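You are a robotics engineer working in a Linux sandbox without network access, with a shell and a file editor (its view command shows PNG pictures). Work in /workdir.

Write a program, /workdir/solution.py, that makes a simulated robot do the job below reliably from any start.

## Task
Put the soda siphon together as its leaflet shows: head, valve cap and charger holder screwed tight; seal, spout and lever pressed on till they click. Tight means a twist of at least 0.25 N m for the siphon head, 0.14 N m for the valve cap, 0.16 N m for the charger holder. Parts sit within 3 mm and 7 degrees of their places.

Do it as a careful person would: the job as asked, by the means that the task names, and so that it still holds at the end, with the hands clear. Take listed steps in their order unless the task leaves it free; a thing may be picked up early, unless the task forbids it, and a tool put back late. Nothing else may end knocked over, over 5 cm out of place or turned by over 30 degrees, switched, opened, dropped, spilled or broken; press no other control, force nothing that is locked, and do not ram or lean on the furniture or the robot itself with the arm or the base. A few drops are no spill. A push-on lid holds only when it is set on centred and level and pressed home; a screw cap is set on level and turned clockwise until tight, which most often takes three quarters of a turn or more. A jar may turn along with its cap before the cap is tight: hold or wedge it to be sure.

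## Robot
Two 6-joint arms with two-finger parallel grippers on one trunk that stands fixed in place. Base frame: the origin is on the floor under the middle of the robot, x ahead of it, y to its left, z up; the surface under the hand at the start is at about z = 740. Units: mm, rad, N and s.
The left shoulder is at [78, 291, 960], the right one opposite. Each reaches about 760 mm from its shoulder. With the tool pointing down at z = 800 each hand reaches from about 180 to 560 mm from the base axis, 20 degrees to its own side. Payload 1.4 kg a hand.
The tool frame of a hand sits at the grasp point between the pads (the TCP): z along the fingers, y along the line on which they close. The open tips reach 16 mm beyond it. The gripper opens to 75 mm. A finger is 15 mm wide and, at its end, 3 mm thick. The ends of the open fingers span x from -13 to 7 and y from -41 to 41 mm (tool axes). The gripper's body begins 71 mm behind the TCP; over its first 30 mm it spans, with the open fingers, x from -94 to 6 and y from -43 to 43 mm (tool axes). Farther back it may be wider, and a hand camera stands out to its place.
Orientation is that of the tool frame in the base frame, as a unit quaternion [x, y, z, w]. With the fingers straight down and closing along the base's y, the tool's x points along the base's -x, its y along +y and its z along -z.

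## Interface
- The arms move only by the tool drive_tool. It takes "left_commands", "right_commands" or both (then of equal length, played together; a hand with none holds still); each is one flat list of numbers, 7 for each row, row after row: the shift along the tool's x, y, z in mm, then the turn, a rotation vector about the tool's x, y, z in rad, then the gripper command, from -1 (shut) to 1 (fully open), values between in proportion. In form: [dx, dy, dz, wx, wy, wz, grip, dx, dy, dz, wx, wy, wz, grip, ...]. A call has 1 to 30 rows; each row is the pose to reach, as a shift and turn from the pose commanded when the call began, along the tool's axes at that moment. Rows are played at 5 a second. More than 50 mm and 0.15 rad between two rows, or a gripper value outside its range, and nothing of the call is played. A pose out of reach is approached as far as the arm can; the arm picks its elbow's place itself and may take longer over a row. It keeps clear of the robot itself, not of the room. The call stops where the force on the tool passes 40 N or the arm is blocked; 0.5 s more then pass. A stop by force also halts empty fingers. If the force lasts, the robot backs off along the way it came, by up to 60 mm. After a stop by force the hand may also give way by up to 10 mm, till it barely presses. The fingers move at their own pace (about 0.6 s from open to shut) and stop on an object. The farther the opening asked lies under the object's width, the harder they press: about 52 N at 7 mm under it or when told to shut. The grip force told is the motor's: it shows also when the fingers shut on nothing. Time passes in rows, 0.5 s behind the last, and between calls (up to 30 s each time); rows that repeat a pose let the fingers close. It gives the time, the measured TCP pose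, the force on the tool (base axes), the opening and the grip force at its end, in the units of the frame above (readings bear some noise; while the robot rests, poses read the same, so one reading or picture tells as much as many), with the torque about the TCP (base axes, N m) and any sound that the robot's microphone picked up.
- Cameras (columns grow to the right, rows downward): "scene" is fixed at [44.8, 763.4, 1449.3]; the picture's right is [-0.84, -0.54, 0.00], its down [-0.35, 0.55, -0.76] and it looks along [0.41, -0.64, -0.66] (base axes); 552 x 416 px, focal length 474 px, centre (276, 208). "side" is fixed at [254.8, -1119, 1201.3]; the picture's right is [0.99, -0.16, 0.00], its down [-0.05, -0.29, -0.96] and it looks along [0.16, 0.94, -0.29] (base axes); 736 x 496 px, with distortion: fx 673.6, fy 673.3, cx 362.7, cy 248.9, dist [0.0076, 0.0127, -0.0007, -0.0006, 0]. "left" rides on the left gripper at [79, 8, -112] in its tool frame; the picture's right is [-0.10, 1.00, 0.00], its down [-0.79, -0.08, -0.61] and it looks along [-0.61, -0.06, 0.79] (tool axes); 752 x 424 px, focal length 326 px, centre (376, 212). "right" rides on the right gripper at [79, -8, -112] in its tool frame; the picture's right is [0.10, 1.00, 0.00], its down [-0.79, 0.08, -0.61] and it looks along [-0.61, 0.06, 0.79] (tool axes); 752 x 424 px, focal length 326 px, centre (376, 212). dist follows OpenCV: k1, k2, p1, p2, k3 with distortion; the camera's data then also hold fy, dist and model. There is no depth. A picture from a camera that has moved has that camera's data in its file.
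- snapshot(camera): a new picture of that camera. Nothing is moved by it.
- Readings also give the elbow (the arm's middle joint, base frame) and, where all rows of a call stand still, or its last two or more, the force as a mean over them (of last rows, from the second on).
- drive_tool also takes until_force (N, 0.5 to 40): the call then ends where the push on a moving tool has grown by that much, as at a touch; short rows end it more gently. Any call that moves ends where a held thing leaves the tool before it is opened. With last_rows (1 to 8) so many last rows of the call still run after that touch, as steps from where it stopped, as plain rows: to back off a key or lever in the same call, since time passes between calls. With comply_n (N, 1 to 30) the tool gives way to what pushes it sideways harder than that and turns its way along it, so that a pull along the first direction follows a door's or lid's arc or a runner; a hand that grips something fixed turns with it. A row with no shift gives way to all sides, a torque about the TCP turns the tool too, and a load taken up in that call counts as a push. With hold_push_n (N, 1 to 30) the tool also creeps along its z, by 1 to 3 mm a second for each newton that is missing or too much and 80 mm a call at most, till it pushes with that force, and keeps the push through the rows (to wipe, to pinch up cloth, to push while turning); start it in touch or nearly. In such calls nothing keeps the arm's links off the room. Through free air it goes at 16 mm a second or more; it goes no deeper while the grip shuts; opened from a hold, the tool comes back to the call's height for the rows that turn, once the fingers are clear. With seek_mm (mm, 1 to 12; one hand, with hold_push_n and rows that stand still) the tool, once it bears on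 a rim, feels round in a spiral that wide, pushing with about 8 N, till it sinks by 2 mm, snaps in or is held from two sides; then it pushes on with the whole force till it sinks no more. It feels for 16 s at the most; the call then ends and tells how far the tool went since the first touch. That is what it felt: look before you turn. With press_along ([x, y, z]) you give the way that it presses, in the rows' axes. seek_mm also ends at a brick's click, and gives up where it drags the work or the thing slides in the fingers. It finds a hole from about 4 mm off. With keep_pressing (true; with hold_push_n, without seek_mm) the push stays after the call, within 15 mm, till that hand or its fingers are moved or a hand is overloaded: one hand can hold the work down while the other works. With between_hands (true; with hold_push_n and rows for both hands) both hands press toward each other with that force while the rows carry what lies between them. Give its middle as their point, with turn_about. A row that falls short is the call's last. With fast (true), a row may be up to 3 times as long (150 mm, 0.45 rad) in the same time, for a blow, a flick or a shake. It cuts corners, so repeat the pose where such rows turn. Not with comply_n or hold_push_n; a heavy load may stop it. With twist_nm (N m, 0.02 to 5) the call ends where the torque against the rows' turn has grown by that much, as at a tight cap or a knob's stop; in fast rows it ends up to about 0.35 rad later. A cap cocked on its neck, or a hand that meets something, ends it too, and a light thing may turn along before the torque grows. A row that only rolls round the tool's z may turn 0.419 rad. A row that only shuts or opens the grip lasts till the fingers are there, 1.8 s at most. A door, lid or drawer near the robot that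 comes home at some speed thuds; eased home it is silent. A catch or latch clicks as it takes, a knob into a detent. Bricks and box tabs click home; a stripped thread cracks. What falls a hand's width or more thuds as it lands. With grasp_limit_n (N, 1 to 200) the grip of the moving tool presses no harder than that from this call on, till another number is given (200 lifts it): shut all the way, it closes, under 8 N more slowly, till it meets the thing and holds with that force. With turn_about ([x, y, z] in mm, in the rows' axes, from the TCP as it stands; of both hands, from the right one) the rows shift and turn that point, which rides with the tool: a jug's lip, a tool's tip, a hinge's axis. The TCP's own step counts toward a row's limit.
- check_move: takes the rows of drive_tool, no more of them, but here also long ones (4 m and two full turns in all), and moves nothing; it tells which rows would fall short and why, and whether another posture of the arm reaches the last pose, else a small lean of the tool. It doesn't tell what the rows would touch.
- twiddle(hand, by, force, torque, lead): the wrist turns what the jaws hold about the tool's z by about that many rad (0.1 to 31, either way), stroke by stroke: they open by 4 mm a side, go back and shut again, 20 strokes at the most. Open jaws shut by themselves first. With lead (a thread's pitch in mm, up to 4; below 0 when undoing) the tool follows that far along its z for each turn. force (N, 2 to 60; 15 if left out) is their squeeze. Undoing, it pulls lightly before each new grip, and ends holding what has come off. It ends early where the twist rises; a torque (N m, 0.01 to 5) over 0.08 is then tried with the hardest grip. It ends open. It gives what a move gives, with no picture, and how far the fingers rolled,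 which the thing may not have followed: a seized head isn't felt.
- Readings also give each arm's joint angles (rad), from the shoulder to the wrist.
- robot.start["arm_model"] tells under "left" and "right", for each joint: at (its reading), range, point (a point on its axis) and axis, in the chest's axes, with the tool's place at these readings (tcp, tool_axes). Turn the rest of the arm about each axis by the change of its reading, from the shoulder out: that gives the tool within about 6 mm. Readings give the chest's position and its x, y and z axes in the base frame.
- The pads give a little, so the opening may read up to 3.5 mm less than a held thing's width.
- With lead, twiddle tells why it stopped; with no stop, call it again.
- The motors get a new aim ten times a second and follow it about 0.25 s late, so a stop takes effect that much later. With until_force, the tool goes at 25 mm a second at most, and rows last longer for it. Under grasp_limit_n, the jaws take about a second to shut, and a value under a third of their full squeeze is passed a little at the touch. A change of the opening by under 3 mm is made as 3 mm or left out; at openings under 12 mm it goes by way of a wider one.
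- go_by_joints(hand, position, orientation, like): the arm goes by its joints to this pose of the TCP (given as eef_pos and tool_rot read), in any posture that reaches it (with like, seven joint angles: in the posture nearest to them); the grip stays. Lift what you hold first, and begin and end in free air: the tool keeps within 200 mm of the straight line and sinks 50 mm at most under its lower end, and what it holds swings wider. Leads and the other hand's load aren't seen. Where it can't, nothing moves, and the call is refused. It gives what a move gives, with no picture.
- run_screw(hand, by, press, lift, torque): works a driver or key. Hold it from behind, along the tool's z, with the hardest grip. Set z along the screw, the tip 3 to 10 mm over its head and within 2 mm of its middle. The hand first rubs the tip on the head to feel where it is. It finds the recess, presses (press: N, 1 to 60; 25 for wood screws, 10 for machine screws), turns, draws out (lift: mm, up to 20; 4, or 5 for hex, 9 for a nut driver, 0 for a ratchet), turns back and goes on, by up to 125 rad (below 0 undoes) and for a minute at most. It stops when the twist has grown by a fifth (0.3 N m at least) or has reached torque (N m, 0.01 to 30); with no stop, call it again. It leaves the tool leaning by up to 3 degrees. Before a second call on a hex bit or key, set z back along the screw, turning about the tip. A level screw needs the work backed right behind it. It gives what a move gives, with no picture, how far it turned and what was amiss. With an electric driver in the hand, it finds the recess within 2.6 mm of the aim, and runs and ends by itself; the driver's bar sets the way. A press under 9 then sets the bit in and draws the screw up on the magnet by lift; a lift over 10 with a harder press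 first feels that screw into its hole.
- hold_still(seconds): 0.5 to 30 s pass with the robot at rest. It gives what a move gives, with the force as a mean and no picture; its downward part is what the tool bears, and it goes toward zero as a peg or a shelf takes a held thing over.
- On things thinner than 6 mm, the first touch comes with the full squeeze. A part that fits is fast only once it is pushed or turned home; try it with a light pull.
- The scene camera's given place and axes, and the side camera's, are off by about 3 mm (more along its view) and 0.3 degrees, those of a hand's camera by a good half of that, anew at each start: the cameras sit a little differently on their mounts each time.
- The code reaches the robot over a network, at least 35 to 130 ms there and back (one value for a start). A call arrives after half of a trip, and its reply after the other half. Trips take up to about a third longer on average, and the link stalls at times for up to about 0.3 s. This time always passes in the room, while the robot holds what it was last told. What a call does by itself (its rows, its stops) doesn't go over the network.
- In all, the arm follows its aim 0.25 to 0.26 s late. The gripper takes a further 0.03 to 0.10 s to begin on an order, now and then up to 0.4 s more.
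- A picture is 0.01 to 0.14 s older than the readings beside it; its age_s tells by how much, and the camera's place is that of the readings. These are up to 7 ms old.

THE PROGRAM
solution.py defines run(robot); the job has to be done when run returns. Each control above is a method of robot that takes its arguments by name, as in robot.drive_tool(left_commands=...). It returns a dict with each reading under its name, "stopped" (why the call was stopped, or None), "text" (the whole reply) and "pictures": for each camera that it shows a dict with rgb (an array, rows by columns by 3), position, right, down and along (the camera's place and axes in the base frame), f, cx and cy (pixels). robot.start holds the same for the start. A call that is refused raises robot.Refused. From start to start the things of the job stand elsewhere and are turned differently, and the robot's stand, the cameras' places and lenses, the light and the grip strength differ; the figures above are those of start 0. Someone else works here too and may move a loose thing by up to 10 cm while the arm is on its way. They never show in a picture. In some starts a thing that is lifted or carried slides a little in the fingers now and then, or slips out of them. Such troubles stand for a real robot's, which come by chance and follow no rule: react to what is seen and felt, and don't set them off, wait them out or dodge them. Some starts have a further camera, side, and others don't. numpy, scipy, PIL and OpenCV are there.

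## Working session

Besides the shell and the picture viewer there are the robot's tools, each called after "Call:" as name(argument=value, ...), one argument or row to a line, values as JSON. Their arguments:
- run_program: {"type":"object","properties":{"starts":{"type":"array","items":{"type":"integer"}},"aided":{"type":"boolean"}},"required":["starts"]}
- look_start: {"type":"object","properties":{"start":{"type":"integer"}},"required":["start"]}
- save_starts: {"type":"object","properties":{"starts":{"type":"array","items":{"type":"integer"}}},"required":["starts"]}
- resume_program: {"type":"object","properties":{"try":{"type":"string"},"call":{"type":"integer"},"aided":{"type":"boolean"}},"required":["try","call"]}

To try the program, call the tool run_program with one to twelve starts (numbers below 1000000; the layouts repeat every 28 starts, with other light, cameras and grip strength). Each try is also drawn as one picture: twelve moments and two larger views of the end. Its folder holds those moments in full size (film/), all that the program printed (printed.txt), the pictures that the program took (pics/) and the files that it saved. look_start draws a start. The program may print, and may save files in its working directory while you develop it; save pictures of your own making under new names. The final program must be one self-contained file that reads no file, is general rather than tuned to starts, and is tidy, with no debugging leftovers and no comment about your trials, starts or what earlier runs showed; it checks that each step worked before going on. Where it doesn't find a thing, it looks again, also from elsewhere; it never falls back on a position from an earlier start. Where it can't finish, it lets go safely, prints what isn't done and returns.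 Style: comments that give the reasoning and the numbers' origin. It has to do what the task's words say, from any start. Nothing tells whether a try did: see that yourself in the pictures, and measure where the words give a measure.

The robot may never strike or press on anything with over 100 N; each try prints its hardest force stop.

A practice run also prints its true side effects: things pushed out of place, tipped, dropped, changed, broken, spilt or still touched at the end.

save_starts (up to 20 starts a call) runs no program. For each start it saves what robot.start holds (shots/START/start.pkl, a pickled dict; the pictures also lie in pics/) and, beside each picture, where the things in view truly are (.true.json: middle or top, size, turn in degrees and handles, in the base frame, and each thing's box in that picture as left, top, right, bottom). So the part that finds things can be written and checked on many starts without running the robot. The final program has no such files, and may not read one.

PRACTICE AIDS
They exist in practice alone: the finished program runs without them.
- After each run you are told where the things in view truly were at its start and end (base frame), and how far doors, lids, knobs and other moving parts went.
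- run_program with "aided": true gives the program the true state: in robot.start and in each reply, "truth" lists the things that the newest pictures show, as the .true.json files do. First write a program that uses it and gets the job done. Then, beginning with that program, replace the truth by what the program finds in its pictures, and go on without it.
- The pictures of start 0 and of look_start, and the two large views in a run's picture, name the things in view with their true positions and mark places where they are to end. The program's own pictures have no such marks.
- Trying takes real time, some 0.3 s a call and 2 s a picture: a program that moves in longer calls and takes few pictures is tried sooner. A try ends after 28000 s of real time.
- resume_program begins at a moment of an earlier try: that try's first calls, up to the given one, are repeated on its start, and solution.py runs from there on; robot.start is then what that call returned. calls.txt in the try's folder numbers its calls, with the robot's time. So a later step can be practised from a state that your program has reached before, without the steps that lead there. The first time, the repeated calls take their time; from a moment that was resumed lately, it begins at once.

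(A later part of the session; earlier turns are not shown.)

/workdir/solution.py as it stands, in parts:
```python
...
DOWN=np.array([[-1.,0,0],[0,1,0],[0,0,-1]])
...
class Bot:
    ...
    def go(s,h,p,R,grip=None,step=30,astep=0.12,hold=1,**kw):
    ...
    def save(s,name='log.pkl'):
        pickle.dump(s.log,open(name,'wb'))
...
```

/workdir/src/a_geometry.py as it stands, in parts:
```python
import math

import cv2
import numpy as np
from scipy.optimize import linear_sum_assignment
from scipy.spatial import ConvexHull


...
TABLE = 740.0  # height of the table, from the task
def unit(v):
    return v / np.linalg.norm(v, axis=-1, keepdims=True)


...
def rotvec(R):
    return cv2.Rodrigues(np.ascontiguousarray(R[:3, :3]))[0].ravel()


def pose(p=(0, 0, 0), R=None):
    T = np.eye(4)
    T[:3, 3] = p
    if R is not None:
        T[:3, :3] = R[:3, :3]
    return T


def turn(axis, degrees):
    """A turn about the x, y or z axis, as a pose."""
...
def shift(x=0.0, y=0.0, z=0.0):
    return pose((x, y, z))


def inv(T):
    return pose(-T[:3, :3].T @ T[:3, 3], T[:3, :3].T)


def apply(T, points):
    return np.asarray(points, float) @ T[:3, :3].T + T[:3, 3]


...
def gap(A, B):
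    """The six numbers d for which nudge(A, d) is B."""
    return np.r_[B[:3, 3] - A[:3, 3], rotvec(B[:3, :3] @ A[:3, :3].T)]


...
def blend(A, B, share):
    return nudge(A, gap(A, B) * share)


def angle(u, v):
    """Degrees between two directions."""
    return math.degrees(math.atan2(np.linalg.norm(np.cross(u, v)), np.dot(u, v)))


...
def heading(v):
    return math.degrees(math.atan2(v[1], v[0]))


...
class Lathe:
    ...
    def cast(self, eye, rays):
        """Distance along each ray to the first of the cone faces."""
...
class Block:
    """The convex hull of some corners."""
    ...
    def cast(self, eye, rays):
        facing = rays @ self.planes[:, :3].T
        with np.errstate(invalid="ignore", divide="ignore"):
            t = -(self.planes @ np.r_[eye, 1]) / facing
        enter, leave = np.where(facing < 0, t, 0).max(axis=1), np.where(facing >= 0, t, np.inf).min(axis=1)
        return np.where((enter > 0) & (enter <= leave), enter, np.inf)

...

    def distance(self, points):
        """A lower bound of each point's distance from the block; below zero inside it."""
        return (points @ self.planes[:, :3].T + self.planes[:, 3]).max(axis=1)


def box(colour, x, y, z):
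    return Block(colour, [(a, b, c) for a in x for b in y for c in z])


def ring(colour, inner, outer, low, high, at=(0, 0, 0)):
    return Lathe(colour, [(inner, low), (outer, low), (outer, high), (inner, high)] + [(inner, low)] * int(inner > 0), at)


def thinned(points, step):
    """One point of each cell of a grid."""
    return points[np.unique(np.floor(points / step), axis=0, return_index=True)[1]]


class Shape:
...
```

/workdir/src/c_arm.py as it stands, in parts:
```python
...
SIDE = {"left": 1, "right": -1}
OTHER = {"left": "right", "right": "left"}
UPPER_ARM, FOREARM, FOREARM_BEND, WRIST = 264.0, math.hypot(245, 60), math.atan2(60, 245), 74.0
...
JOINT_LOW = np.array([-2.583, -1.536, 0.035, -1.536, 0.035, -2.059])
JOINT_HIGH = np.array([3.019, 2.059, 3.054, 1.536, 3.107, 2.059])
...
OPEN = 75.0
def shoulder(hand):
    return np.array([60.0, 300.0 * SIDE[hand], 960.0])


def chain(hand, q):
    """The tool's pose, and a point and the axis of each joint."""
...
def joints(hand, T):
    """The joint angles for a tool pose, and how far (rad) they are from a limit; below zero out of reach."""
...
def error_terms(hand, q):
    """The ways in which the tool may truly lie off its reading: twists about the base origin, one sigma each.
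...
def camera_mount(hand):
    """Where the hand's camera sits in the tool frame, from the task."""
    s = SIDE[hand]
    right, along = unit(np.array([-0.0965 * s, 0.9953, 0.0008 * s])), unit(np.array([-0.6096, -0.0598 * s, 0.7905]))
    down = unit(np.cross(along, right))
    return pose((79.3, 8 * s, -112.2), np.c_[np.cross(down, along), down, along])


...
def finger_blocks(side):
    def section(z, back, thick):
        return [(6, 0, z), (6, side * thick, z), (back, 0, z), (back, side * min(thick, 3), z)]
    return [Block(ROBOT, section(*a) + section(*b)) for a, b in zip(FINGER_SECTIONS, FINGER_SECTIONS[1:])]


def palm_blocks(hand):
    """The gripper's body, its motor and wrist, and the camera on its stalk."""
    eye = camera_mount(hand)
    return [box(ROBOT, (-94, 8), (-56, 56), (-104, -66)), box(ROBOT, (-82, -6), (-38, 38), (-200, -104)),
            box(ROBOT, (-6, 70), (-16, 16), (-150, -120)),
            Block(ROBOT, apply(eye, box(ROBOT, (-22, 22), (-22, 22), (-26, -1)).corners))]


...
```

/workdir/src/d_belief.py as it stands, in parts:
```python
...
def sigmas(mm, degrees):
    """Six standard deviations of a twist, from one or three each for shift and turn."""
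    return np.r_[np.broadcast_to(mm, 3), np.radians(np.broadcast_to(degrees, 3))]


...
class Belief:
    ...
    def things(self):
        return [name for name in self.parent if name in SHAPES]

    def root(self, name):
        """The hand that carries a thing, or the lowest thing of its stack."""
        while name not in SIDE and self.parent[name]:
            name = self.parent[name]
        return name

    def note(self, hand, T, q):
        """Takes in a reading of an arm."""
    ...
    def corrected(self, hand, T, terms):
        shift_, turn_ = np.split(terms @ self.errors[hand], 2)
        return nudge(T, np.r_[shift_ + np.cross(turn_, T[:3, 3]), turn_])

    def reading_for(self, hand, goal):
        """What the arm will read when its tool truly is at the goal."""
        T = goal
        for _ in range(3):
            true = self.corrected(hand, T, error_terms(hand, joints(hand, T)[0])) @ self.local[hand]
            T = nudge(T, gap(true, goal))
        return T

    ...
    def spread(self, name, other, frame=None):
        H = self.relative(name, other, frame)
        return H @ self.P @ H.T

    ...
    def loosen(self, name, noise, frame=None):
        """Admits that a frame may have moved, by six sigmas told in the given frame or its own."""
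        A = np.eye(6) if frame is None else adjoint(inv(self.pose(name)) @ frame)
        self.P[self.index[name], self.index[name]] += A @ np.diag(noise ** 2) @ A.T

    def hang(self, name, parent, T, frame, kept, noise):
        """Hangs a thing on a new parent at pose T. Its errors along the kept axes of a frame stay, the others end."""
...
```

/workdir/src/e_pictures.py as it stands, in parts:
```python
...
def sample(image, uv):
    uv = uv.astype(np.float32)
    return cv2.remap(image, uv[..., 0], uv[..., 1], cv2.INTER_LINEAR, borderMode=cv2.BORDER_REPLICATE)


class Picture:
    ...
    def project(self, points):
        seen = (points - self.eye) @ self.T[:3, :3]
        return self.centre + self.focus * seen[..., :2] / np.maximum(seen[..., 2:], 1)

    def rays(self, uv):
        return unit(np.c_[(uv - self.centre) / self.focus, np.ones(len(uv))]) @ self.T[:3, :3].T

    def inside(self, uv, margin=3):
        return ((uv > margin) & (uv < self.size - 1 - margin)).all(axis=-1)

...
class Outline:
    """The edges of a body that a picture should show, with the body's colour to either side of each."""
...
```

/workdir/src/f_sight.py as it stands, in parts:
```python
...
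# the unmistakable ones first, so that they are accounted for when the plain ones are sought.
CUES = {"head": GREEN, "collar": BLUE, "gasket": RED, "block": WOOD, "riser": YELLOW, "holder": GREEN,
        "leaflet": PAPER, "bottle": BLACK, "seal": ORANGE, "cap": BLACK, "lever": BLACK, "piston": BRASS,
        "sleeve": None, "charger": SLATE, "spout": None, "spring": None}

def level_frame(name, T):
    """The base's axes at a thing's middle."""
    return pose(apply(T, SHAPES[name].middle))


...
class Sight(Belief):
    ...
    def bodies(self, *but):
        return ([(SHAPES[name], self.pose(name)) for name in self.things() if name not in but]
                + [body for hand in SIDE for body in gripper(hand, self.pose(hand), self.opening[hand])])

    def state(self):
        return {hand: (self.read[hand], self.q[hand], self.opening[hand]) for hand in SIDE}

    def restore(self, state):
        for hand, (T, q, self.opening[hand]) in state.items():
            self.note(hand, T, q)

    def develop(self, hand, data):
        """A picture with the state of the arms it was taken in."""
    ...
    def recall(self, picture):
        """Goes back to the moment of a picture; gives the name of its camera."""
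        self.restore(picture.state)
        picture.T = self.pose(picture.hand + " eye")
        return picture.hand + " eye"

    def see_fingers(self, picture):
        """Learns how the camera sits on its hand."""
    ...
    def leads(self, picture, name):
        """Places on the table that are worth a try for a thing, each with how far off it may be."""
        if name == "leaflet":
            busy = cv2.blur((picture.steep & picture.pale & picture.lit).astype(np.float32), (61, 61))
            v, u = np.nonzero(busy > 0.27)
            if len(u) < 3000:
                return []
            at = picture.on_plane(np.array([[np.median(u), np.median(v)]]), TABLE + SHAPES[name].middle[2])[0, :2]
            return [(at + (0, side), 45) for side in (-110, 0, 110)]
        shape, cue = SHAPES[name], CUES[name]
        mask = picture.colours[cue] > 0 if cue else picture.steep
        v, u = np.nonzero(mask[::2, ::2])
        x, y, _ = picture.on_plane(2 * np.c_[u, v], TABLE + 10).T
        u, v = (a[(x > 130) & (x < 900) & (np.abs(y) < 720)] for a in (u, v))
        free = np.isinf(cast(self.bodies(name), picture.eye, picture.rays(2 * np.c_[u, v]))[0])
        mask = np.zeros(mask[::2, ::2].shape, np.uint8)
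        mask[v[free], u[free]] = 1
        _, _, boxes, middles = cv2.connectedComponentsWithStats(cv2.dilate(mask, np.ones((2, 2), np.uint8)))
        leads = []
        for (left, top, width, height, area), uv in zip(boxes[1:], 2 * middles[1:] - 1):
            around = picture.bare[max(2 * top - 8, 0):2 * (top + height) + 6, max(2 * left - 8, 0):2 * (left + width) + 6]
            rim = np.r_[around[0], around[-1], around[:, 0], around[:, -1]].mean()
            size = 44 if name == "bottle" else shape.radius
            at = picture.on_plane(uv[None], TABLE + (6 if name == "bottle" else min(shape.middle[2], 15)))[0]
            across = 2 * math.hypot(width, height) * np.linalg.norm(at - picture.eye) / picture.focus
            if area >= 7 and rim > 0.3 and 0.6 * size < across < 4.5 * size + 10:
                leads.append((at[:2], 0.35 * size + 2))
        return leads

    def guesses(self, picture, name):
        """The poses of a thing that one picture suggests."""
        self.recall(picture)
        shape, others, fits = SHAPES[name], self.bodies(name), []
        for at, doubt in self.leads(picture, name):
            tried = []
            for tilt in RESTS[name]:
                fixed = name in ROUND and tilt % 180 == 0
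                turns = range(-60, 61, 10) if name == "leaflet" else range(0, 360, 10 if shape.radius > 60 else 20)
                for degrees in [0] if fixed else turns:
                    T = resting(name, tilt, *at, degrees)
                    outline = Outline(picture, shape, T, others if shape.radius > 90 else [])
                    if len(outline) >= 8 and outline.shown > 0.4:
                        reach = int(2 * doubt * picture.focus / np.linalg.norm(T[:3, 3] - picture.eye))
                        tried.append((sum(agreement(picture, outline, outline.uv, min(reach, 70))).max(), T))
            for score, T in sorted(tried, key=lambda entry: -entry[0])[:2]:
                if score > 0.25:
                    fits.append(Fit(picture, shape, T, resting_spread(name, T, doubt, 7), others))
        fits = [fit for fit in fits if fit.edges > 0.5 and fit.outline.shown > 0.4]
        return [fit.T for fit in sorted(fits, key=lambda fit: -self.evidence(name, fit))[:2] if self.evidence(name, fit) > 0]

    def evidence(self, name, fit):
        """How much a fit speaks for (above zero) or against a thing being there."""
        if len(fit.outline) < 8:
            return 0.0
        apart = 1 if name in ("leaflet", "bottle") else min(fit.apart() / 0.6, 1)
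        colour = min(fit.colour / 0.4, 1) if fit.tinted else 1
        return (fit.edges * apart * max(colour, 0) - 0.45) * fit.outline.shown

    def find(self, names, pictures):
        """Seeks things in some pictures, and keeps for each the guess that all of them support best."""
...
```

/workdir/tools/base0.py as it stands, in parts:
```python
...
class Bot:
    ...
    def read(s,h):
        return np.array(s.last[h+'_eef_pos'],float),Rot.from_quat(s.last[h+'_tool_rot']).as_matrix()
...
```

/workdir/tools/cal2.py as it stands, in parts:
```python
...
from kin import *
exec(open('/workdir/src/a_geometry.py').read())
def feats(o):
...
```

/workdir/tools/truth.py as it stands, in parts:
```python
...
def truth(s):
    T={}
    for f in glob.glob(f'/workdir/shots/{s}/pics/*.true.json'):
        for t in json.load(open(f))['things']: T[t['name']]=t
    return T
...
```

```bash
cd /workdir; python - <<'E'
import re
s=open('src/a_geometry.py').read()
s=s.replace("""import math

import cv2
import numpy as np
from scipy.optimize import linear_sum_assignment
from scipy.spatial import ConvexHull
""","""import functools
import itertools
import math
from dataclasses import dataclass

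import cv2
import numpy as np
from scipy.sparse.csgraph import dijkstra
from scipy.spatial import ConvexHull, cKDTree
from scipy.spatial.transform import Rotation
""")
s=s.replace('''
    def distance(self, points):
        """A lower bound of each point's distance from the block; below zero inside it."""
        return (points @ self.planes[:, :3].T + self.planes[:, 3]).max(axis=1)
''','')
open('src/a_geometry.py','w').write(s)

s=open('src/c_arm.py').read()
a=s.index('def palm_blocks'); 
s=s[:a]+'''def palm_solids(hand):
    """The gripper's body, its motors, and the camera on its stalk, as the other hand's camera shows them."""
    return [box(ROBOT, (-100, 8), (-48, 48), (-92, -68)), ring(ROBOT, 0, 31, -200, -92, (-44, 0, 0)),
            box(ROBOT, (-14, 75), (-12, 12), (-130, -120)),
            Block(ROBOT, apply(camera_mount(hand), box(ROBOT, (-15, 15), (-15, 15), (-28, -1)).corners))]


FINGERS = {side: Shape(*finger_blocks(side), step=3) for side in (-1, 1)}
FINGERTIPS = {side: Shape(*finger_blocks(side)[:3]) for side in (-1, 1)}
PALMS = {hand: Shape(*palm_solids(hand), step=10) for hand in SIDE}

# The plate that carries the arms, the mast and the shoulders, as check_move feels them.
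TRUNK = Shape(box(ROBOT, (-20, 150), (-460, 460), (780, 848)), box(ROBOT, (-20, 45), (-70, 70), (848, 1400)),
              *[ring(ROBOT, 0, 50, 848, 1000, shoulder(hand) * (1, 1, 0)) for hand in SIDE], step=14)


def gripper(hand, T, opening):
    """The (shape, pose) bodies of a hand."""
    return [(FINGERS[side], T @ shift(y=side * opening / 2)) for side in (-1, 1)] + [(PALMS[hand], T)]


def limbs(hand, q):
    """Middles and radii of balls that cover the forearm, the wrist and the motor that stands out from it."""
    _, points, axes = chain(hand, q)
    return (np.vstack([np.linspace(points[2], points[3], 7), points[4] + np.outer((0, 40, 75), SIDE[hand] * axes[4])]),
            np.r_[np.linspace(75, 42, 7), 40, 42, 44])
'''
open('src/c_arm.py','w').write(s)

s=open('src/f_sight.py').read()
s=s.replace('''CUES = {"head": GREEN, "collar": BLUE, "gasket": RED, "block": WOOD, "riser": YELLOW, "holder": GREEN,
        "leaflet": PAPER, "bottle": BLACK, "seal": ORANGE, "cap": BLACK, "lever": BLACK, "piston": BRASS,
        "sleeve": None, "charger": SLATE, "spout": None, "spring": None}''','''CUES = {"head": GREEN, "collar": BLUE, "gasket": RED, "block": WOOD, "riser": YELLOW, "holder": GREEN,
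        "bottle": BLACK, "seal": ORANGE, "cap": BLACK, "lever": BLACK, "piston": BRASS, "sleeve": None,
        "charger": SLATE, "spout": None, "spring": None}''')
a=s.index('        if name == "leaflet":\n            busy'); b=s.index('        shape, cue = SHAPES[name], CUES[name]')
s=s[:a]+s[b:]
s=s.replace('''                turns = range(-60, 61, 10) if name == "leaflet" else range(0, 360, 10 if shape.radius > 60 else 20)
                for degrees in [0] if fixed else turns:''','''                for degrees in [0] if fixed else range(0, 360, 10 if shape.radius > 60 else 20):''')
s=s.replace('''apart = 1 if name in ("leaflet", "bottle") else''','''apart = 1 if name == "bottle" else''')
s+='''
    def find_leaflet(self, pictures):
        """Places the leaflet where all pictures show a sheet full of print with a plain margin round it."""
        now, printed = self.state(), []
        for picture in pictures:
            self.recall(picture)
            uv = np.mgrid[0:picture.size[1]:4, 0:picture.size[0]:4][::-1]
            depth, _ = cast(self.bodies("leaflet"), picture.eye, picture.rays(uv.reshape(2, -1).T))
            hidden = cv2.dilate(np.isfinite(depth).reshape(uv.shape[1:]).astype(np.uint8), np.ones((5, 5)))
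            busy = cv2.blur(picture.steep.astype(np.float32), (15, 15))[::4, ::4]
            printed.append((np.minimum(busy / 0.4, 1) - 0.5) * (hidden == 0))
        up, across = np.mgrid[-0.15:1.16:0.1, -255:256:30].reshape(2, -1)
        sheet, sign = np.c_[134 * up, across, 265 * up], np.where((np.abs(across) < 210) & (up > 0) & (up < 1), 1, -1)
        best = 0
        for steps in (np.mgrid[450:876:25, -500:501:40, -60:61:10], np.mgrid[-24:25:6, -40:41:8, -8:9:2]):
            places = best + steps.reshape(3, -1).T
            points = np.array([apply(shift(x, y, TABLE) @ turn("z", a), sheet) for x, y, a in places])
            votes = sum(sample(image, picture.project(points) / 4) for picture, image in zip(pictures, printed)) @ sign
            best = places[votes.argmax()]
        # The blur makes the sheet look larger, and so some 15 mm nearer, than it is.
        self.add("leaflet", None, shift(*best[:2], TABLE) @ turn("z", best[2]) @ shift(x=15), np.zeros((6, 6)))
        self.restore(now)
'''
open('src/f_sight.py','w').write(s)
E
cat > src/g_motion.py <<'E'


# ---------------------------------------------------------------------------
# Keeping clear of things, and moving
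# ---------------------------------------------------------------------------

class Trouble(Exception):
    """A step didn't go as it should. The caller makes things safe and tries again."""


BALL = unit(Shape(box(ROBOT, (-1, 1), (-1, 1), (-1, 1)), step=0.6).skin)
LEVERS = np.array([750, 700, 500, 300, 230, 150])  # the most that a point of the hand moves per rad of each joint
FAR = 60.0  # clearance beyond this doesn't matter


@functools.cache
def hand_points(hand, opening, coarse):
    """Points over a hand and the margin that each needs: none at the fingertips, 6 mm from the palm back."""
    points = np.vstack([apply(T, shape.skin) for shape, T in gripper(hand, pose(), opening)])
    tips = points[:, 2] > -25
    points = np.vstack([thinned(points[tips], 6 if coarse else 1), thinned(points[~tips], 14 if coarse else 8)])
    return points, np.interp(points[:, 2], (-70, -15), (6, 0))


class Room:
    """All that one arm and its load have to keep clear of, as a cloud of points."""

    def __init__(self, sight, hand, *but):
        self.sight, self.hand, other = sight, hand, OTHER[hand]
        names = [name for name in sight.things() if name not in but]
        clouds = {name: apply(sight.pose(name), SHAPES[name].skin) for name in names}
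        load = [clouds.pop(name) for name in names if sight.root(name) == hand]
        self.load = thinned(apply(inv(sight.pose(hand)), np.vstack(load)), 5) if load else np.zeros((0, 3))
        if other not in but:
            clouds[other] = np.vstack([apply(sight.pose(other), hand_points(other, round(sight.opening[other]), False)[0])]
                                      + [middle + radius * BALL for middle, radius in zip(*limbs(other, sight.q[other]))])
        self.tree = cKDTree(np.vstack([TRUNK.skin, *clouds.values()]))

    def clearance(self, T, q, opening, travelling=False):
        """The least distance to anything. The table and the load count only for a travelling arm."""
        (points, margins), (middles, radii) = hand_points(self.hand, round(opening), travelling), limbs(self.hand, q)
        if travelling:
            points, margins = np.vstack([points, self.load]), np.r_[margins, np.zeros(len(self.load))]
        points = apply(T, points)
        above = min((points[:, 2] - margins).min(), (middles[:, 2] - radii).min()) - TABLE
        return min((self.tree.query(points, distance_upper_bound=FAR)[0] - margins).min(),
                   (self.tree.query(middles)[0] - radii).min(), above / 2 if travelling else FAR if above > 0.7 else 0, FAR)

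    def clearance_at(self, q):
        T = self.sight.corrected(self.hand, chain(self.hand, q)[0], error_terms(self.hand, q))
        return self.clearance(T, q, self.sight.opening[self.hand], True)

    def route(self, start, end):
        """Joint angles to pass through on a short way that keeps 20 mm clear, less only near its ends."""
        ends = [(q, self.clearance_at(q) - 1.5) for q in (start, end)]

        def slack(q):
            return self.clearance_at(q) - min(20, *[spare + 0.05 * np.abs(q - at) @ LEVERS for at, spare in ends])

        def passable(a, b):
            way, length = 0, np.abs(b - a) @ LEVERS + 1e-6
            while way < length:
                spare = slack(a + (b - a) * way / length)
                if spare < 0:
                    return False
                way += spare + 8
            return True

        nodes, known, chance = [start, end], {}, np.random.default_rng(0)
        for q, up, back in itertools.product((start, end), (0, 60, 140), (0, 70)):
            nodes.append(joints(self.hand, shift(z=up) @ chain(self.hand, q)[0] @ shift(z=-back))[0])
        for _ in range(8):
            nodes[2:] = [q for q in np.clip(nodes[2:], JOINT_LOW + 0.06, JOINT_HIGH - 0.06)
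                         if q[2] > FOREARM_BEND + 0.15 and chain(self.hand, q)[0][0, 3] > 170 and slack(q) > 0]
            cost = np.linalg.norm((np.array(nodes)[:, None] - nodes) * LEVERS, axis=2) + 80
            while True:
                total, before = dijkstra(cost, indices=1, return_predecessors=True)
                if np.isinf(total[0]):
                    break
                path = [0]
                while path[-1] != 1:
                    path.append(before[path[-1]])
                for i, j in zip(path, path[1:]):
                    key = frozenset((nodes[i].tobytes(), nodes[j].tobytes()))
                    if key not in known:
                        known[key] = passable(nodes[i], nodes[j])
                    if not known[key]:
                        cost[i, j] = cost[j, i] = np.inf
                        break
                else:
                    return [nodes[i] for i in path]
            nodes += [start + (end - start) * chance.random() + chance.normal(0, 0.4, 6) for _ in range(20)]
        raise Trouble(f"there is no clear way for the {self.hand} arm")


class Arms(Sight):
    """Moves the hands to where they are truly wanted, as far as the arms' errors are known."""

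    def __init__(self, robot):
        super().__init__()
        self.robot, self.grip = robot, dict.fromkeys(SIDE, OPEN)
        self.take(robot.start)

    def take(self, reply):
        self.last = reply
        for hand in SIDE:
            T = pose(reply[hand + "_eef_pos"], Rotation.from_quat(reply[hand + "_tool_rot"]).as_matrix())
            self.note(hand, T, np.delete(reply[hand + "_joint angles"], 2))
            self.opening[hand] = reply[hand + "_gripper_width"]
        return reply

    def snap(self, hand):
        return self.develop(hand, self.robot.snapshot(camera=hand)["pictures"][hand])

    def posture(self, hand, T):
        """The joint angles that truly put the tool at T, and their distance from a limit."""
        return joints(hand, self.reading_for(hand, T))

    def play(self, hand, readings, **options):
        """Sends the tool through poses as it reads them. They count from its reading, so a sag or a push stays."""
        steps, grip = [inv(self.read[hand]) @ T for T in readings], 2 * self.grip[hand] / OPEN - 1
        rows = [float(value) for T in steps for value in (*T[:3, 3], *rotvec(T), grip)]
        return self.take(self.robot.drive_tool(**{hand + "_commands": rows}, **options))

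    def follow(self, hand, way, pace):
        """Follows a way (from 0..1 to a reading) at so many mm a row, easing in and out; nothing may stop it."""
        marks = [way(share) for share in np.linspace(0, 1, 9)]
        steps = np.array([gap(a, b) for a, b in zip(marks, marks[1:])]).reshape(-1, 2, 3)
        count = int(8 * (np.linalg.norm(steps, axis=2) / (pace, 0.0028 * pace)).max() * np.pi / 2) + 1
        shares = np.r_[(1 - np.cos(np.linspace(0, np.pi, count + 1)[1:])) / 2, 1]
        for part in np.array_split(shares, len(shares) // 24 + 1):
            stopped = self.play(hand, [way(share) for share in part])["stopped"]
            if stopped:
                raise Trouble(f"the {hand} arm was stopped: {stopped}")

    def slide(self, hand, goal, pace=20.0):
        """Moves the tool along a straight line."""
        start = self.pose(hand)
        if min(self.posture(hand, blend(start, goal, share))[1] for share in (0.5, 1)) < 0:
            raise Trouble(f"the {hand} arm can't reach where it should")
        self.follow(hand, lambda share: self.reading_for(hand, blend(start, goal, share)), pace)

    def settle(self, hand, goal, point=(0, 0, 12), within=0.4):
        """Corrects what the joints' friction has left, till a point of the tool is near its goal."""
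        for _ in range(4):
            if np.linalg.norm(apply(goal, point) - apply(self.pose(hand), point)) < within:
                break
            self.slide(hand, goal)

    def travel(self, hand, goal):
        """Takes the tool to a goal by a way that is clear."""
        end, margin = self.posture(hand, goal)
        if margin < 0:
            raise Trouble(f"the {hand} arm can't reach where it should")
        path = Room(self, hand).route(joints(hand, self.read[hand])[0], end)
        for b in path[1:]:
            a = joints(hand, self.read[hand])[0]
            self.follow(hand, lambda share: chain(hand, a + (b - a) * share)[0], 40.0)
        miss = np.linalg.norm(gap(self.pose(hand), goal)[:3])
        if miss > 25:
            raise Trouble(f"the {hand} arm fell short by {miss:.0f} mm")

    def fingers(self, hand, opening, **options):
        self.grip[hand] = min(opening, OPEN)
        self.play(hand, [self.read[hand]] * 3, **options)
E
head -50 runs/010_start2800/calls.txt | cut -c1-200 | head -12; cat tools/exp_survey.py
```

```text
1 1.6 s drive_tool
2 4.6 s drive_tool
3 6.8 s drive_tool
4 8.2 s go_by_joints
5 8.3 s snapshot
6 9.2 s go_by_joints
7 9.3 s snapshot
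8 10.2 s go_by_joints
9 10.3 s snapshot
10 11.7 s go_by_joints
11 11.7 s snapshot
12 13.7 s go_by_joints
SURVEY=[((290,190,1010),0,-2),((380,220,1030),0,14),((470,220,1050),0,30),((400,90,1000),80,0),((430,330,1000),-80,0)]
def run(robot):
    b=Bot(robot)
    for h in('left','right'):
        p,R=b.read(h); s=SIDE[h]
        if p[2]<980: b.go(h,[min(p[0],380),p[1],985],R)
    for h in('left','right'): b.go(h,[300,450*SIDE[h],1020],Rz(40*SIDE[h])@Ry(-10)@DOWN)
    for h in('left','right'):
        s=SIDE[h]
        for (x,y,z),yaw,t in SURVEY:
            R=Rz(s*yaw)@Ry(-t)@DOWN; p=np.array([x,s*y,z],float)
            b.keep(robot.go_by_joints(hand=h,position=p.tolist(),orientation=Rot.from_matrix(R).as_quat().tolist())); b.cmd[h]=(p,R); b.snap(h,'survey')
        b.go(h,[330,200*s,1005],DOWN,grip=-.4,hold=3); b.snap(h,'half')
        b.go(h,[300,450*SIDE[h],1020],Rz(40*SIDE[h])@Ry(-10)@DOWN,grip=1.)
    b.save()
```

```bash
cd /workdir; python - <<'E'
s=open('src/g_motion.py').read()
s=s.replace('''        above = min((points[:, 2] - margins).min(), (middles[:, 2] - radii).min()) - TABLE
        return min((self.tree.query(points, distance_upper_bound=FAR)[0] - margins).min(),
                   (self.tree.query(middles)[0] - radii).min(), above / 2 if travelling else FAR if above > 0.7 else 0, FAR)
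''','''        above = min(points[:, 2].min(), (middles[:, 2] - radii).min()) - self.sight.floor
        return min((self.tree.query(points, distance_upper_bound=FAR)[0] - margins).min(),
                   (self.tree.query(middles)[0] - radii).min(), above / 2 if travelling else FAR * (above > 0.7), FAR)
''')
s=s.replace('''        self.robot, self.grip = robot, dict.fromkeys(SIDE, OPEN)
''','''        self.robot, self.grip = robot, dict.fromkeys(SIDE, OPEN)
        self.floor = TABLE + 185  # till the table has been seen, the bottle may stand anywhere
''')
open('src/g_motion.py','w').write(s)
E
cat > src/h_plans.py <<'E'


# ---------------------------------------------------------------------------
# Where each part goes, and how to hold it on the way
# ---------------------------------------------------------------------------

@dataclass
class Seat:
    parent: str
    T: np.ndarray  # the fitted part's pose on its parent
    entry: float  # how far above that it first meets anything
    rim: float = -99.0  # the height on the fitted part that fingers have to stay above


SEATS = {
    "collar": Seat("bottle", shift(z=157.3), 27.7),
    "sleeve": Seat("bottle", shift(z=129.1), 55.9, 55.9),
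    "riser": Seat("bottle", shift(z=18.4), 169.7, 169.7),
    "gasket": Seat("bottle", shift(z=191.3), 7.1, -2),
    "head": Seat("bottle", shift(z=171.3), 26),
    "piston": Seat("head", shift(z=38), 24, 24),
    "spring": Seat("head", shift(z=44.7), 29.3, 17.3),
    "cap": Seat("head", shift(z=51), 11),
    "spout": Seat("head", pose(SPOUT_PIN) @ shift(z=38) @ turn("z", 180), 12, 0),
    "seal": Seat("head", pose(INLET) @ shift(z=38), 9.2, 9.2),
    "charger": Seat("head", pose(INLET) @ shift(z=38), 9.7),
    "holder": Seat("head", pose(INLET) @ shift(z=38), 64),
    "lever": Seat("head", pose(LEVER_PIN) @ shift(z=38) @ turn("z", -90), 12, 0),
}


@dataclass
class Hold:
    """A place where a part can be gripped."""
    frame: np.ndarray  # on the part, midway between the pads; they close along its y
    width: float
    round: bool = True  # whether they may as well close along any other line square to its z
    cost: float = 0.0


HOLDS = {
    "bottle": [Hold(shift(z=175), 33.8)],
    "collar": [Hold(shift(z=6), 56)],
    "sleeve": [Hold(shift(z=57.4), 34.8), Hold(shift(z=46), 24.6, cost=1)],
    "riser": [Hold(shift(z=171.3), 31.6), Hold(shift(z=148), 7.8, cost=1)],
    "gasket": [Hold(shift(z=4.8), 34)],
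    "head": [Hold(shift(z=52), 22.4)],
    "piston": [Hold(shift(z=31), 4.8)],
    "spring": [Hold(shift(z=9.5), 11.6)],
    "cap": [Hold(shift(z=9), 32)],
    "spout": [Hold(shift(z=10), 15.4)],
    "seal": [Hold(shift(z=8.5), 19)],
    "charger": [Hold(shift(z=46), 17.6)],
    "holder": [Hold(shift(z=48), 29.6)],
    "lever": [Hold(shift(z=38), 15.8), Hold(shift(z=20), 15.8), Hold(shift(62, 0, 42) @ turn("x", 90), 6.2, False, 1)],
}

PLAY = 7.0  # between each open finger and the part
BACK = 45.0  # the straight approach to a grasp
HOVER = 14.0  # above a part's entry, where the way through free air ends


@dataclass
class Grasp:
    hand: str
    T: np.ndarray  # the tool's pose on the part
    width: float
    cost: float

    @property
    def opening(self):
        return min(self.width + 2 * PLAY, OPEN)


@functools.cache
def grasps(name):
    """The tool's poses on a part, in groups that differ only by a turn about the hold's axis, with width and cost."""
    found, (heights, backs, _) = [], np.array(FINGER_SECTIONS[::-1]).T
    for hold, lean, depth in itertools.product(HOLDS[name], range(-170, 181, 10), (9, 6, 3.5)):
        group = []
        for around in range(0, 360, 10 if hold.round else 180):
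            T = hold.frame @ turn("z", around) @ turn("y", -lean) @ DOWN @ shift(-1, 0, depth - 16)
            x, y, z = apply(inv(T), SHAPES[name].skin).T
            between = (x < 7) & (z < 17) & (x > np.interp(z, heights, backs) - 1)
            if np.abs(y[between]).max(initial=0) < hold.width / 2 + 0.5 and not ((z < -60) & (x < 15) & (x > -105)).any():
                group.append(T)
        if group:
            found.append((group, hold.width, hold.cost + (9 - depth) / 5))
    return found


def strain(margin):
    """The cost of a posture so near a limit of the arm."""
    return np.inf if margin < 0.03 else 25 * max(0.35 - margin, 0) ** 2


def crowding(clearance):
    return np.inf if clearance < 2.5 else max(14 - clearance, 0) ** 2 / 60


def cheapest(options, rest, tries=150):
    """The best of some (cost, option), with a further cost that is slow to reckon; None if all are impossible."""
    best, chosen = np.inf, None
    for cost, option in sorted(options, key=lambda entry: entry[0]):
        tries -= 1
        if cost >= best or (tries < 0 and chosen is not None):
            break
        cost += rest(option)
        if cost < best:
            best, chosen = cost, option
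    return best, chosen


class Planner(Arms):
    def seat(self, name):
        return self.pose(SEATS[name].parent) @ SEATS[name].T

    def rough_cost(self, hand, poses):
        """The strain of some poses, the arm's errors left aside."""
        return strain(min(joints(hand, T)[1] for T in poses) + 0.05)

    def full_cost(self, room, poses, opening):
        """What the arm's errors and the things around add to the rough cost."""
        margin = clearance = np.inf
        for T in poses:
            q, spare = self.posture(room.hand, T)
            margin = min(margin, spare)
            clearance = min(clearance, room.clearance(T, q, opening)) if spare > 0 else 0
            if clearance < 2.5:
                return np.inf
        return strain(margin) - self.rough_cost(room.hand, poses) + crowding(clearance)

    def release_height(self, name, grasp):
        """How far above its seat a part has to be let go."""
        points = apply(grasp.T, hand_points(grasp.hand, round(grasp.width), False)[0])
        return max(SEATS[name].rim + 1.5 - points[np.linalg.norm(points[:, :2], axis=1) < 22, 2].min(initial=999), 0)

    def placing(self, name, grasp, room):
        """The cost of taking a part to its seat in this grasp, and the seated part's best pose."""
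        seat, low = self.seat(name), self.release_height(name, grasp)
        if low > max(SEATS[name].entry - 4, 0):
            return np.inf, None

        def way(T):
            return ([T @ shift(z=low + 3) @ grasp.T @ shift(z=-back) for back in (0, 15, 35)]
                    + [T @ shift(z=share * SEATS[name].entry + HOVER) @ grasp.T for share in (0.5, 1)])

        turns = [seat @ turn("z", a) for a in (range(0, 360, 10) if name in ROUND or name == "head" else [0])]
        cost, T = cheapest([(self.rough_cost(grasp.hand, way(T)[::2]), T) for T in turns],
                           lambda T: self.full_cost(room, way(T), grasp.width + 6), 12)
        return cost + low / 15, T

    def picks(self, name):
        """The ways to lift a thing off the table that are in reach, as (rough cost, (group, grasp))."""
        where, options = self.pose(name), []
        for group, (poses, width, cost) in enumerate(grasps(name)):
            for T, hand in itertools.product(poses, SIDE):
                tool = where @ T
                if tool[2, 2] < -0.3 and abs(tool[2, 1]) < 0.6 and apply(tool, (6, 0, 16))[2] > TABLE + 0.7:
                    rough = self.rough_cost(hand, [tool]) + cost + 3 * abs(tool[2, 1]) + 2 * (1 + tool[2, 2])
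                    if rough < np.inf:
                        options.append((rough, (group, Grasp(hand, T, width, cost))))
        return options

    def pick_cost(self, name, grasp, room):
        tool = self.pose(name) @ grasp.T
        return self.full_cost(room, [tool, tool @ shift(z=-BACK / 2), tool @ shift(z=-BACK), shift(z=25) @ tool],
                              grasp.opening)

    def direct_grasp(self, name):
        """The best grasp that both lifts a part and fits it, with its cost."""
        rooms, known = {hand: Room(self, hand, OTHER[hand]) for hand in SIDE}, {}

        def rest(option):
            group, grasp = option
            key = (grasp.hand, group if name in ROUND or name == "head" else id(grasp))
            if key not in known:
                known[key] = self.placing(name, grasp, rooms[grasp.hand])[0]
            return known[key] + (self.pick_cost(name, grasp, rooms[grasp.hand]) if known[key] < np.inf else 0)

        cost, option = cheapest(self.picks(name), rest, 600)
        return cost, option and option[1]

    def viewpoint(self, hand, spot, radius, across=None):
        """A pose from which a hand's camera sees a spot well, at a wide angle to another line of sight if given."""
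        room, mount, options = Room(self, hand), inv(camera_mount(hand)), []
        others = [body for body in self.bodies() if body[0] is not PALMS[hand]
                  and np.linalg.norm(body[1][:3, 3] - self.pose(hand)[:3, 3]) > OPEN / 2 + 1]
        targets = spot + np.mgrid[-1:2, -1:2, -1:2].reshape(3, -1).T * (radius / 2, radius / 2, 5)
        for around, down in itertools.product(range(0, 360, 15), (20, 35, 50, 65)):
            sight = turn("z", around) @ turn("y", 90 + down)
            rays = targets - (spot - 200 * sight[:3, 2])
            depth, _ = cast(others, spot - 200 * sight[:3, 2], unit(rays))
            cost = 5 * np.mean(depth < np.linalg.norm(rays, axis=1) - 2 * radius) + abs(down - 35) / 60
            if across is not None:
                cost += 3 * abs(unit(across[:2]) @ unit(sight[:2, 2])) ** 2
            # The spot is put in the upper half of the picture, which the fingers leave free.
            for far, roll, (aside, up) in itertools.product((150, 190, 240, 310), (0, 45, 90, 135, 180),
                                                            ((0, 18), (-28, 14), (28, 14))):
                T = pose(spot) @ sight @ shift(z=-far) @ turn("z", roll) @ turn("x", -up) @ turn("y", aside) @ mount
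                rough = self.rough_cost(hand, [T]) + cost + far / 80
                if rough < np.inf:
                    options.append((rough, T))

        def rest(T):
            q, margin = self.posture(hand, T)
            clearance = room.clearance(T, q, OPEN, True)
            return np.inf if margin < 0.05 or clearance < 18 else max(35 - clearance, 0) / 20

        return cheapest(options, rest)[1]
E
cat > src/i_skills.py <<'E'


# ---------------------------------------------------------------------------
# Looking, picking and setting down
# ---------------------------------------------------------------------------

def aimed(hand, x, y, z, yaw, lean):
    """A tool pose of the left hand, or its mirror image for the right one."""
    return shift(x, SIDE[hand] * y, z) @ turn("z", SIDE[hand] * yaw) @ turn("y", -lean) @ DOWN


# These five views of each hand cover the table in reach, and their turns show the wrist's errors.
SURVEY = [(290, 190, 1010, 0, -2), (380, 220, 1030, 0, 14), (470, 220, 1050, 0, 30), (400, 90, 1000, 80, 0),
          (430, 330, 1000, -80, 0)]
PARKED = (300, 430, 1030, 30, 14)
SQUEEZE = {"bottle": 200, "gasket": 10, "seal": 10, "spring": 10}  # N; rubber and the spring would give


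class Hands(Planner):
    def __init__(self, robot):
        super().__init__(robot)
        self.album = []  # pictures of the whole table
        self.held = dict.fromkeys(SIDE)  # the Grasp of each hand

    def look(self, *hands):
        """Takes pictures and learns from all in them. Tells which things were seen in place and which missed."""
        seen = {}
        for hand in hands:
            self.latest = self.snap(hand)
            for name, there in self.see(self.latest, self.things()).items():
                seen[name] = there or seen.get(name, False)
        return seen

    def park(self, hand):
        goal = aimed(hand, *PARKED)
        if np.linalg.norm(gap(self.pose(hand), goal)[:3]) > 30:
            self.travel(hand, goal)

    def survey(self, names):
        self.album = []
        for hand in SIDE:
            self.park(hand)
        for hand in SIDE:
            for view in SURVEY:
                self.travel(hand, aimed(hand, *view))
                self.album.append(self.snap(hand))
                self.see_fingers(self.album[-1])
            self.park(hand)
        self.find(names, self.album)

    def begin(self):
        for hand in SIDE:
            x, y, z = self.read[hand][:3, 3]
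            if z < 985:
                self.slide(hand, pose((min(x, 400), y, 990), self.read[hand]))
        self.survey(CUES)
        self.find_leaflet(self.album)
        self.floor = TABLE

    def pick(self, name, grasp):
        hand = grasp.hand
        self.park(OTHER[hand])
        self.grip[hand] = OPEN
        self.travel(hand, self.pose(name) @ grasp.T @ shift(z=-BACK))
        for back in (BACK, 18):
            self.slide(hand, self.pose(name) @ grasp.T @ shift(z=-back))
            self.loosen(name, sigmas((1, 1, 0), (0, 0, 1)), level_frame(name, self.pose(name)))
            if not self.look(hand).get(name):
                raise Trouble(f"the {name} isn't where it was")
            self.grip[hand] = grasp.opening
        goal = self.pose(name) @ grasp.T
        self.slide(hand, goal, 8)
        self.settle(hand, goal, within=0.6)
        self.close(name, grasp)

    def close(self, name, grasp):
        hand = grasp.hand
        self.fingers(hand, 0, grasp_limit_n=SQUEEZE.get(name, 30))
        if not -5 < self.opening[hand] - grasp.width < 3:
            raise Trouble(f"the fingers shut to {self.opening[hand]:.1f} mm on the {name}")
        # The pads centre the part between them and set its sides along them.
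        hold = min(HOLDS[name], key=lambda hold: np.linalg.norm(apply(grasp.T, (0, 0, 10)) - hold.frame[:3, 3]))
        pads = pose(apply(self.pose(name), hold.frame[:3, 3]), self.pose(hand))
        off = apply(inv(self.pose(hand)), pads[:3, 3])[1]
        self.hang(name, hand, pose(-off * pads[:3, 1]) @ self.pose(name), pads, (1, 0, 1, 1, 1, 1),
                  sigmas((0.5, 0.2, 0.5), (0.5, 1.5, 0.5)))
        self.held[hand] = grasp

    def let_go(self, name, hand, parent, T, spread, play=3.0):
        self.fingers(hand, self.held[hand].width + 2 * play)
        self.hang(name, parent, T, T, np.zeros(6), spread)
        self.held[hand] = None

    def bottle_spot(self):
        """Where both arms can work on the bottle, and it is in the way of as little as may be."""
        things = cKDTree(np.vstack([apply(self.pose(name), SHAPES[name].skin)[:, :2]
                                    for name in self.things() if self.root(name) != "bottle"]))
        here = self.pose("bottle")[:2, 3]
        spots = np.vstack([here, np.mgrid[270:460:10, -250:251:10].reshape(2, -1).T])
        free = things.query(spots)[0]
        cost = np.linalg.norm((spots - (320, 0)) * (1, 0.8), axis=1) / 40 + np.maximum(115 - free, 0) ** 2 / 600
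        cost[0] -= 1
        for spot in spots[np.argsort(cost)]:
            if (spot == here).all() or (things.query(spot)[0] > 60 and self.is_table(spot, 58)):
                return spot

    def is_table(self, spot, radius):
        """Whether the survey showed bare table all round a spot."""
        a = np.radians(np.arange(0, 360, 20))
        points = np.c_[spot + radius * np.c_[np.cos(a), np.sin(a)], np.full(len(a), TABLE)]
        votes, now = np.zeros(len(a)), self.state()
        for picture in self.album:
            self.recall(picture)
            uv = picture.project(points)
            shown = picture.inside(uv) & np.isinf(cast(self.bodies(), picture.eye, picture.rays(uv))[0])
            votes += shown * (sample(picture.pale.astype(np.float32), uv[None])[0] - 0.5)
        self.restore(now)
        return (votes >= 0).all()

    def move_bottle(self):
        spot = self.bottle_spot()
        way = pose((*(spot - self.pose("bottle")[:2, 3]), 0))
        if not way[:3, 3].any():
            return
        rooms = {hand: Room(self, hand, OTHER[hand]) for hand in SIDE}

        def ends(grasp):
            tool = self.pose("bottle") @ grasp.T
            bearing = [heading(T[:3, 3] - shoulder(grasp.hand)) for T in (tool, way @ tool)]
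            there = way @ self.pose("bottle") @ turn("z", bearing[1] - bearing[0])
            return there, [there @ grasp.T @ shift(z=-back) for back in (0, BACK)] + [shift(z=80) @ there @ grasp.T]

        _, option = cheapest([(cost + self.rough_cost(option[1].hand, ends(option[1])[1]), option)
                              for cost, option in self.picks("bottle")],
                             lambda option: self.pick_cost("bottle", option[1], rooms[option[1].hand])
                             + self.full_cost(rooms[option[1].hand], ends(option[1])[1], option[1].opening))
        grasp = option[1]
        hand, there = grasp.hand, ends(grasp)[0]
        self.pick("bottle", grasp)
        self.slide(hand, shift(z=20) @ self.pose(hand), 8)
        self.travel(hand, shift(z=20) @ there @ inv(self.local["bottle"]))
        self.slide(hand, shift(z=-1) @ there @ inv(self.local["bottle"]), 4)
        self.let_go("bottle", hand, None, there, sigmas((4, 4, 0.05), (0.05, 0.05, 1)), PLAY)
        self.slide(hand, self.pose(hand) @ shift(z=-BACK))
        self.look(hand)

    def tool_for(self, name, hand, height):
        """The tool's pose that has the held part straight above its seat, a round one turned as it is."""
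        seat = self.seat(name)
        if name in ROUND or name == "head":
            seat = seat @ turn("z", heading((inv(seat) @ self.pose(name))[:3, 0]))
        return seat @ shift(z=height) @ inv(self.local[name])

    def bring(self, name, hand, height, pace=5.0):
        goal = self.tool_for(name, hand, height)
        self.slide(hand, goal, pace)
        self.settle(hand, goal, self.local[name][:3, 3], 0.35)

    def carry(self, name, hand):
        """Takes a held part to just above its entry, and lines it up there with both cameras."""
        seat, other = SEATS[name], OTHER[hand]
        self.slide(hand, shift(z=25) @ self.pose(hand), 10)
        self.look(hand)
        grasp = Grasp(hand, inv(self.local[name]), self.held[hand].width, 0)
        _, T = self.placing(name, grasp, Room(self, hand, other))
        if T is None:
            raise Trouble(f"the {name} can't be fitted as it is held")
        self.travel(hand, T @ shift(z=seat.entry + HOVER) @ grasp.T)
        spot = apply(T, (0, 0, seat.entry + 3))
        view = self.viewpoint(other, spot, 12, spot - self.pose(hand + " eye")[:3, 3])
        self.grip[other] = OPEN
        self.travel(other, view)
        self.loosen(name, sigmas((1, 0.1, 1), (0.3, 2, 0.3)), self.pose(hand) @ shift(z=10))
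        self.loosen("bottle", sigmas((1, 1, 0), (0, 0, 1)))
        for above in (5, 2.5):
            self.look(hand, other)
            self.bring(name, hand, seat.entry + above)
        self.look(hand, other)
        self.bring(name, hand, seat.entry + 1.5)
E
cat > src/z_debug.py <<'E'


# ======================= development harness (not part of the final program) =======================
import pickle, time, base64, zlib, traceback
from PIL import Image
np.set_printoptions(precision=2, suppress=True, linewidth=220)
TRUE = {'bottle':'siphon bottle','collar':'neck collar','sleeve':'level sleeve','riser':'riser tube','gasket':'neck gasket','head':'siphon head','piston':'valve piston','spring':'valve spring','cap':'valve cap','spout':'siphon spout','seal':'inlet seal','charger':'gas charger','holder':'charger holder','lever':'siphon lever'}
LOG = open('log.txt', 'w', buffering=1) if 'OFFLINE' not in globals() else None
def log(*a):
    if LOG: print(*a, file=LOG)

class Spy:
    def __init__(s, robot, n=0): s.r, s.n, s.start, s.Refused, s.truth = robot, n, robot.start, robot.Refused, {}
    def __getattr__(s, k):
        f = getattr(s.r, k)
        def call(**kw):
            s.n += 1; r = f(**kw)
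            for t in r.get('truth') or []: s.truth[t['name']] = t
            if k != 'snapshot' and 'time_s' in r:
                h = kw.get('hand') or ('left' if 'left_commands' in kw else 'right'); c = kw.get(h + '_commands', [])
                extra = [l for l in r['text'].split('\n') if l and not l.startswith(('left_', 'right_', 'time_s', 'chest'))]
                log(f"  #{s.n} {r['time_s']:.1f} {k[:5]} {h[0]} n{len(c)//7}", np.array(c[-7:]), {a: b for a, b in kw.items() if 'commands' not in a} or '', '->', r[h + '_eef_pos'], 'F', r[h + '_ft_force'], 'M', r[h + '_ft_torque'], 'w', r[h + '_gripper_width'], r[h + '_gripper_force'], extra or '')
            return r
        return call

_see = Sight.see
def see(self, picture, names):
    before = {n: self.pose(n) for n in self.things()}
    seen = _see(self, picture, names)
    if LOG and len(names) > 1:
        n = self.robot.n; self.recall(picture); im = cv2.resize(picture.rgb, None, fx=2, fy=2, interpolation=cv2.INTER_CUBIC)
        for name in self.things():
            o = Outline(picture, SHAPES[name], self.pose(name), self.bodies(name))
            for u in o.uv * 2 + 0.5: cv2.circle(im, (int(u[0] * 16), int(u[1] * 16)), 8, {True: (0, 255, 0), False: (255, 0, 255), None: (0, 200, 255)}[seen.get(name)], -1, cv2.LINE_AA, 4)
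        Image.fromarray(im[::-1, ::-1]).save(f'o{n:04d}.jpg', quality=85)
        held = [m for m in self.things() if self.parent[m] in SIDE]
        log(f'  #{n} look {picture.hand[0]}', 'seen', ' '.join(m for m in seen if seen[m]), '| MISSED' * (not all(seen.values())), *[m for m in seen if not seen[m]],
            *[f'| {m} rel {offs(self, m)} sd {np.sqrt(np.diag(self.spread(m, SEATS[m].parent))) * (1, 1, 1, 57, 57, 57)}' for m in held if m in SEATS])
        pickle.dump((picture.hand, picture.T, {m: self.pose(m) for m in self.things()}, {h: (self.pose(h), self.opening[h]) for h in SIDE}, seen), open(f'o{n:04d}.pkl', 'wb'))
    return seen
Sight.see = see

def offs(self, m):
    D = inv(pose(self.seat(m)[:3, 3])) @ self.pose(m)
    return np.r_[D[:3, 3], np.degrees(D[:2, 2])]

def tr(self, *names):
    return {n: (t['centre'], t['foot_top_z'], t['tilt'], t['yaw']) for n in names if (t := self.robot.truth.get(TRUE[n]))}

def checkpoint(self, tag):
    d = {k: v for k, v in self.__dict__.items() if k not in ('robot', 'last', 'album', 'latest')}
    pickle.dump((self.robot.n, d), open(f'cp_{tag}.pkl', 'wb')); log('CHECKPOINT', tag, self.robot.n)

def start(robot, cls):
    if 'RESUME' in globals():
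        n, d = pickle.loads(zlib.decompress(base64.b64decode(RESUME))); self = cls(Spy(robot, n)); self.__dict__.update(d); self.take(robot.start)
        return self
    return cls(Spy(robot))
E
cat > tools/build.py <<'E'
# build.py [experiment.py] [run/cp_tag]  -> solution.py (dev);  build.py final -> solution.py without the harness
import sys,glob,pickle,zlib,base64
a=sys.argv[1:]; s=''.join(open(f).read() for f in sorted(glob.glob('/workdir/src/[a-y]_*.py')))
if a!=['final']:
    s+=open('/workdir/src/z_debug.py').read()
    for x in a:
        if x.endswith('.py'): s+='\n'+open(x).read()
        else:
            b=open(f'/workdir/runs/{x}.pkl','rb').read(); s+='\nRESUME=%r\n'%base64.b64encode(zlib.compress(b))
            import pickletools; print('resume at call',next(arg for op,arg,_ in pickletools.genops(b) if op.name.startswith('BININT')))
open('/workdir/solution.py','w').write(s); compile(s,'solution.py','exec')
E
cat > tools/e1.py <<'E'
def run(robot):
    self=start(robot,Hands); t0=time.time()
    self.begin(); print('found',self.things(),round(time.time()-t0)); checkpoint(self,'begin')
    self.move_bottle(); print('bottle',self.pose('bottle')[:3,3],tr(self,'bottle'),round(time.time()-t0))
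    for name in ('collar','sleeve','riser','gasket','head'):
        checkpoint(self,name)
        cost,g=self.direct_grasp(name); print(name,cost,g and (g.hand,g.width,angle(g.T[:3,2],-UP),g.T[2,0]),round(time.time()-t0))
        self.pick(name,g); h=g.hand; self.carry(name,h); checkpoint(self,name+'_gate')
        low=self.release_height(name,Grasp(h,inv(self.local[name]),g.width,0)); e=SEATS[name].entry
        if name=='head': low=8
        for z in (e-2,e-5,low):
            self.slide(h,self.tool_for(name,h,max(z,low)),3 if z>low else 6); print('  ',z,offs(self,name),self.last[h+'_ft_force'])
        self.look(h,OTHER[h]); print('  ',offs(self,name),tr(self,name,'bottle'))
        if name=='head': break
        self.let_go(name,h,'bottle',self.seat(name),sigmas(1,(1,1,1)))
        self.slide(h,self.pose(h)@shift(z=-35)); self.look(h,OTHER[h]); print('  end',offs(self,name),tr(self,name))
    checkpoint(self,'end')
E
python tools/build.py tools/e1.py
```

```text
(no output)
```

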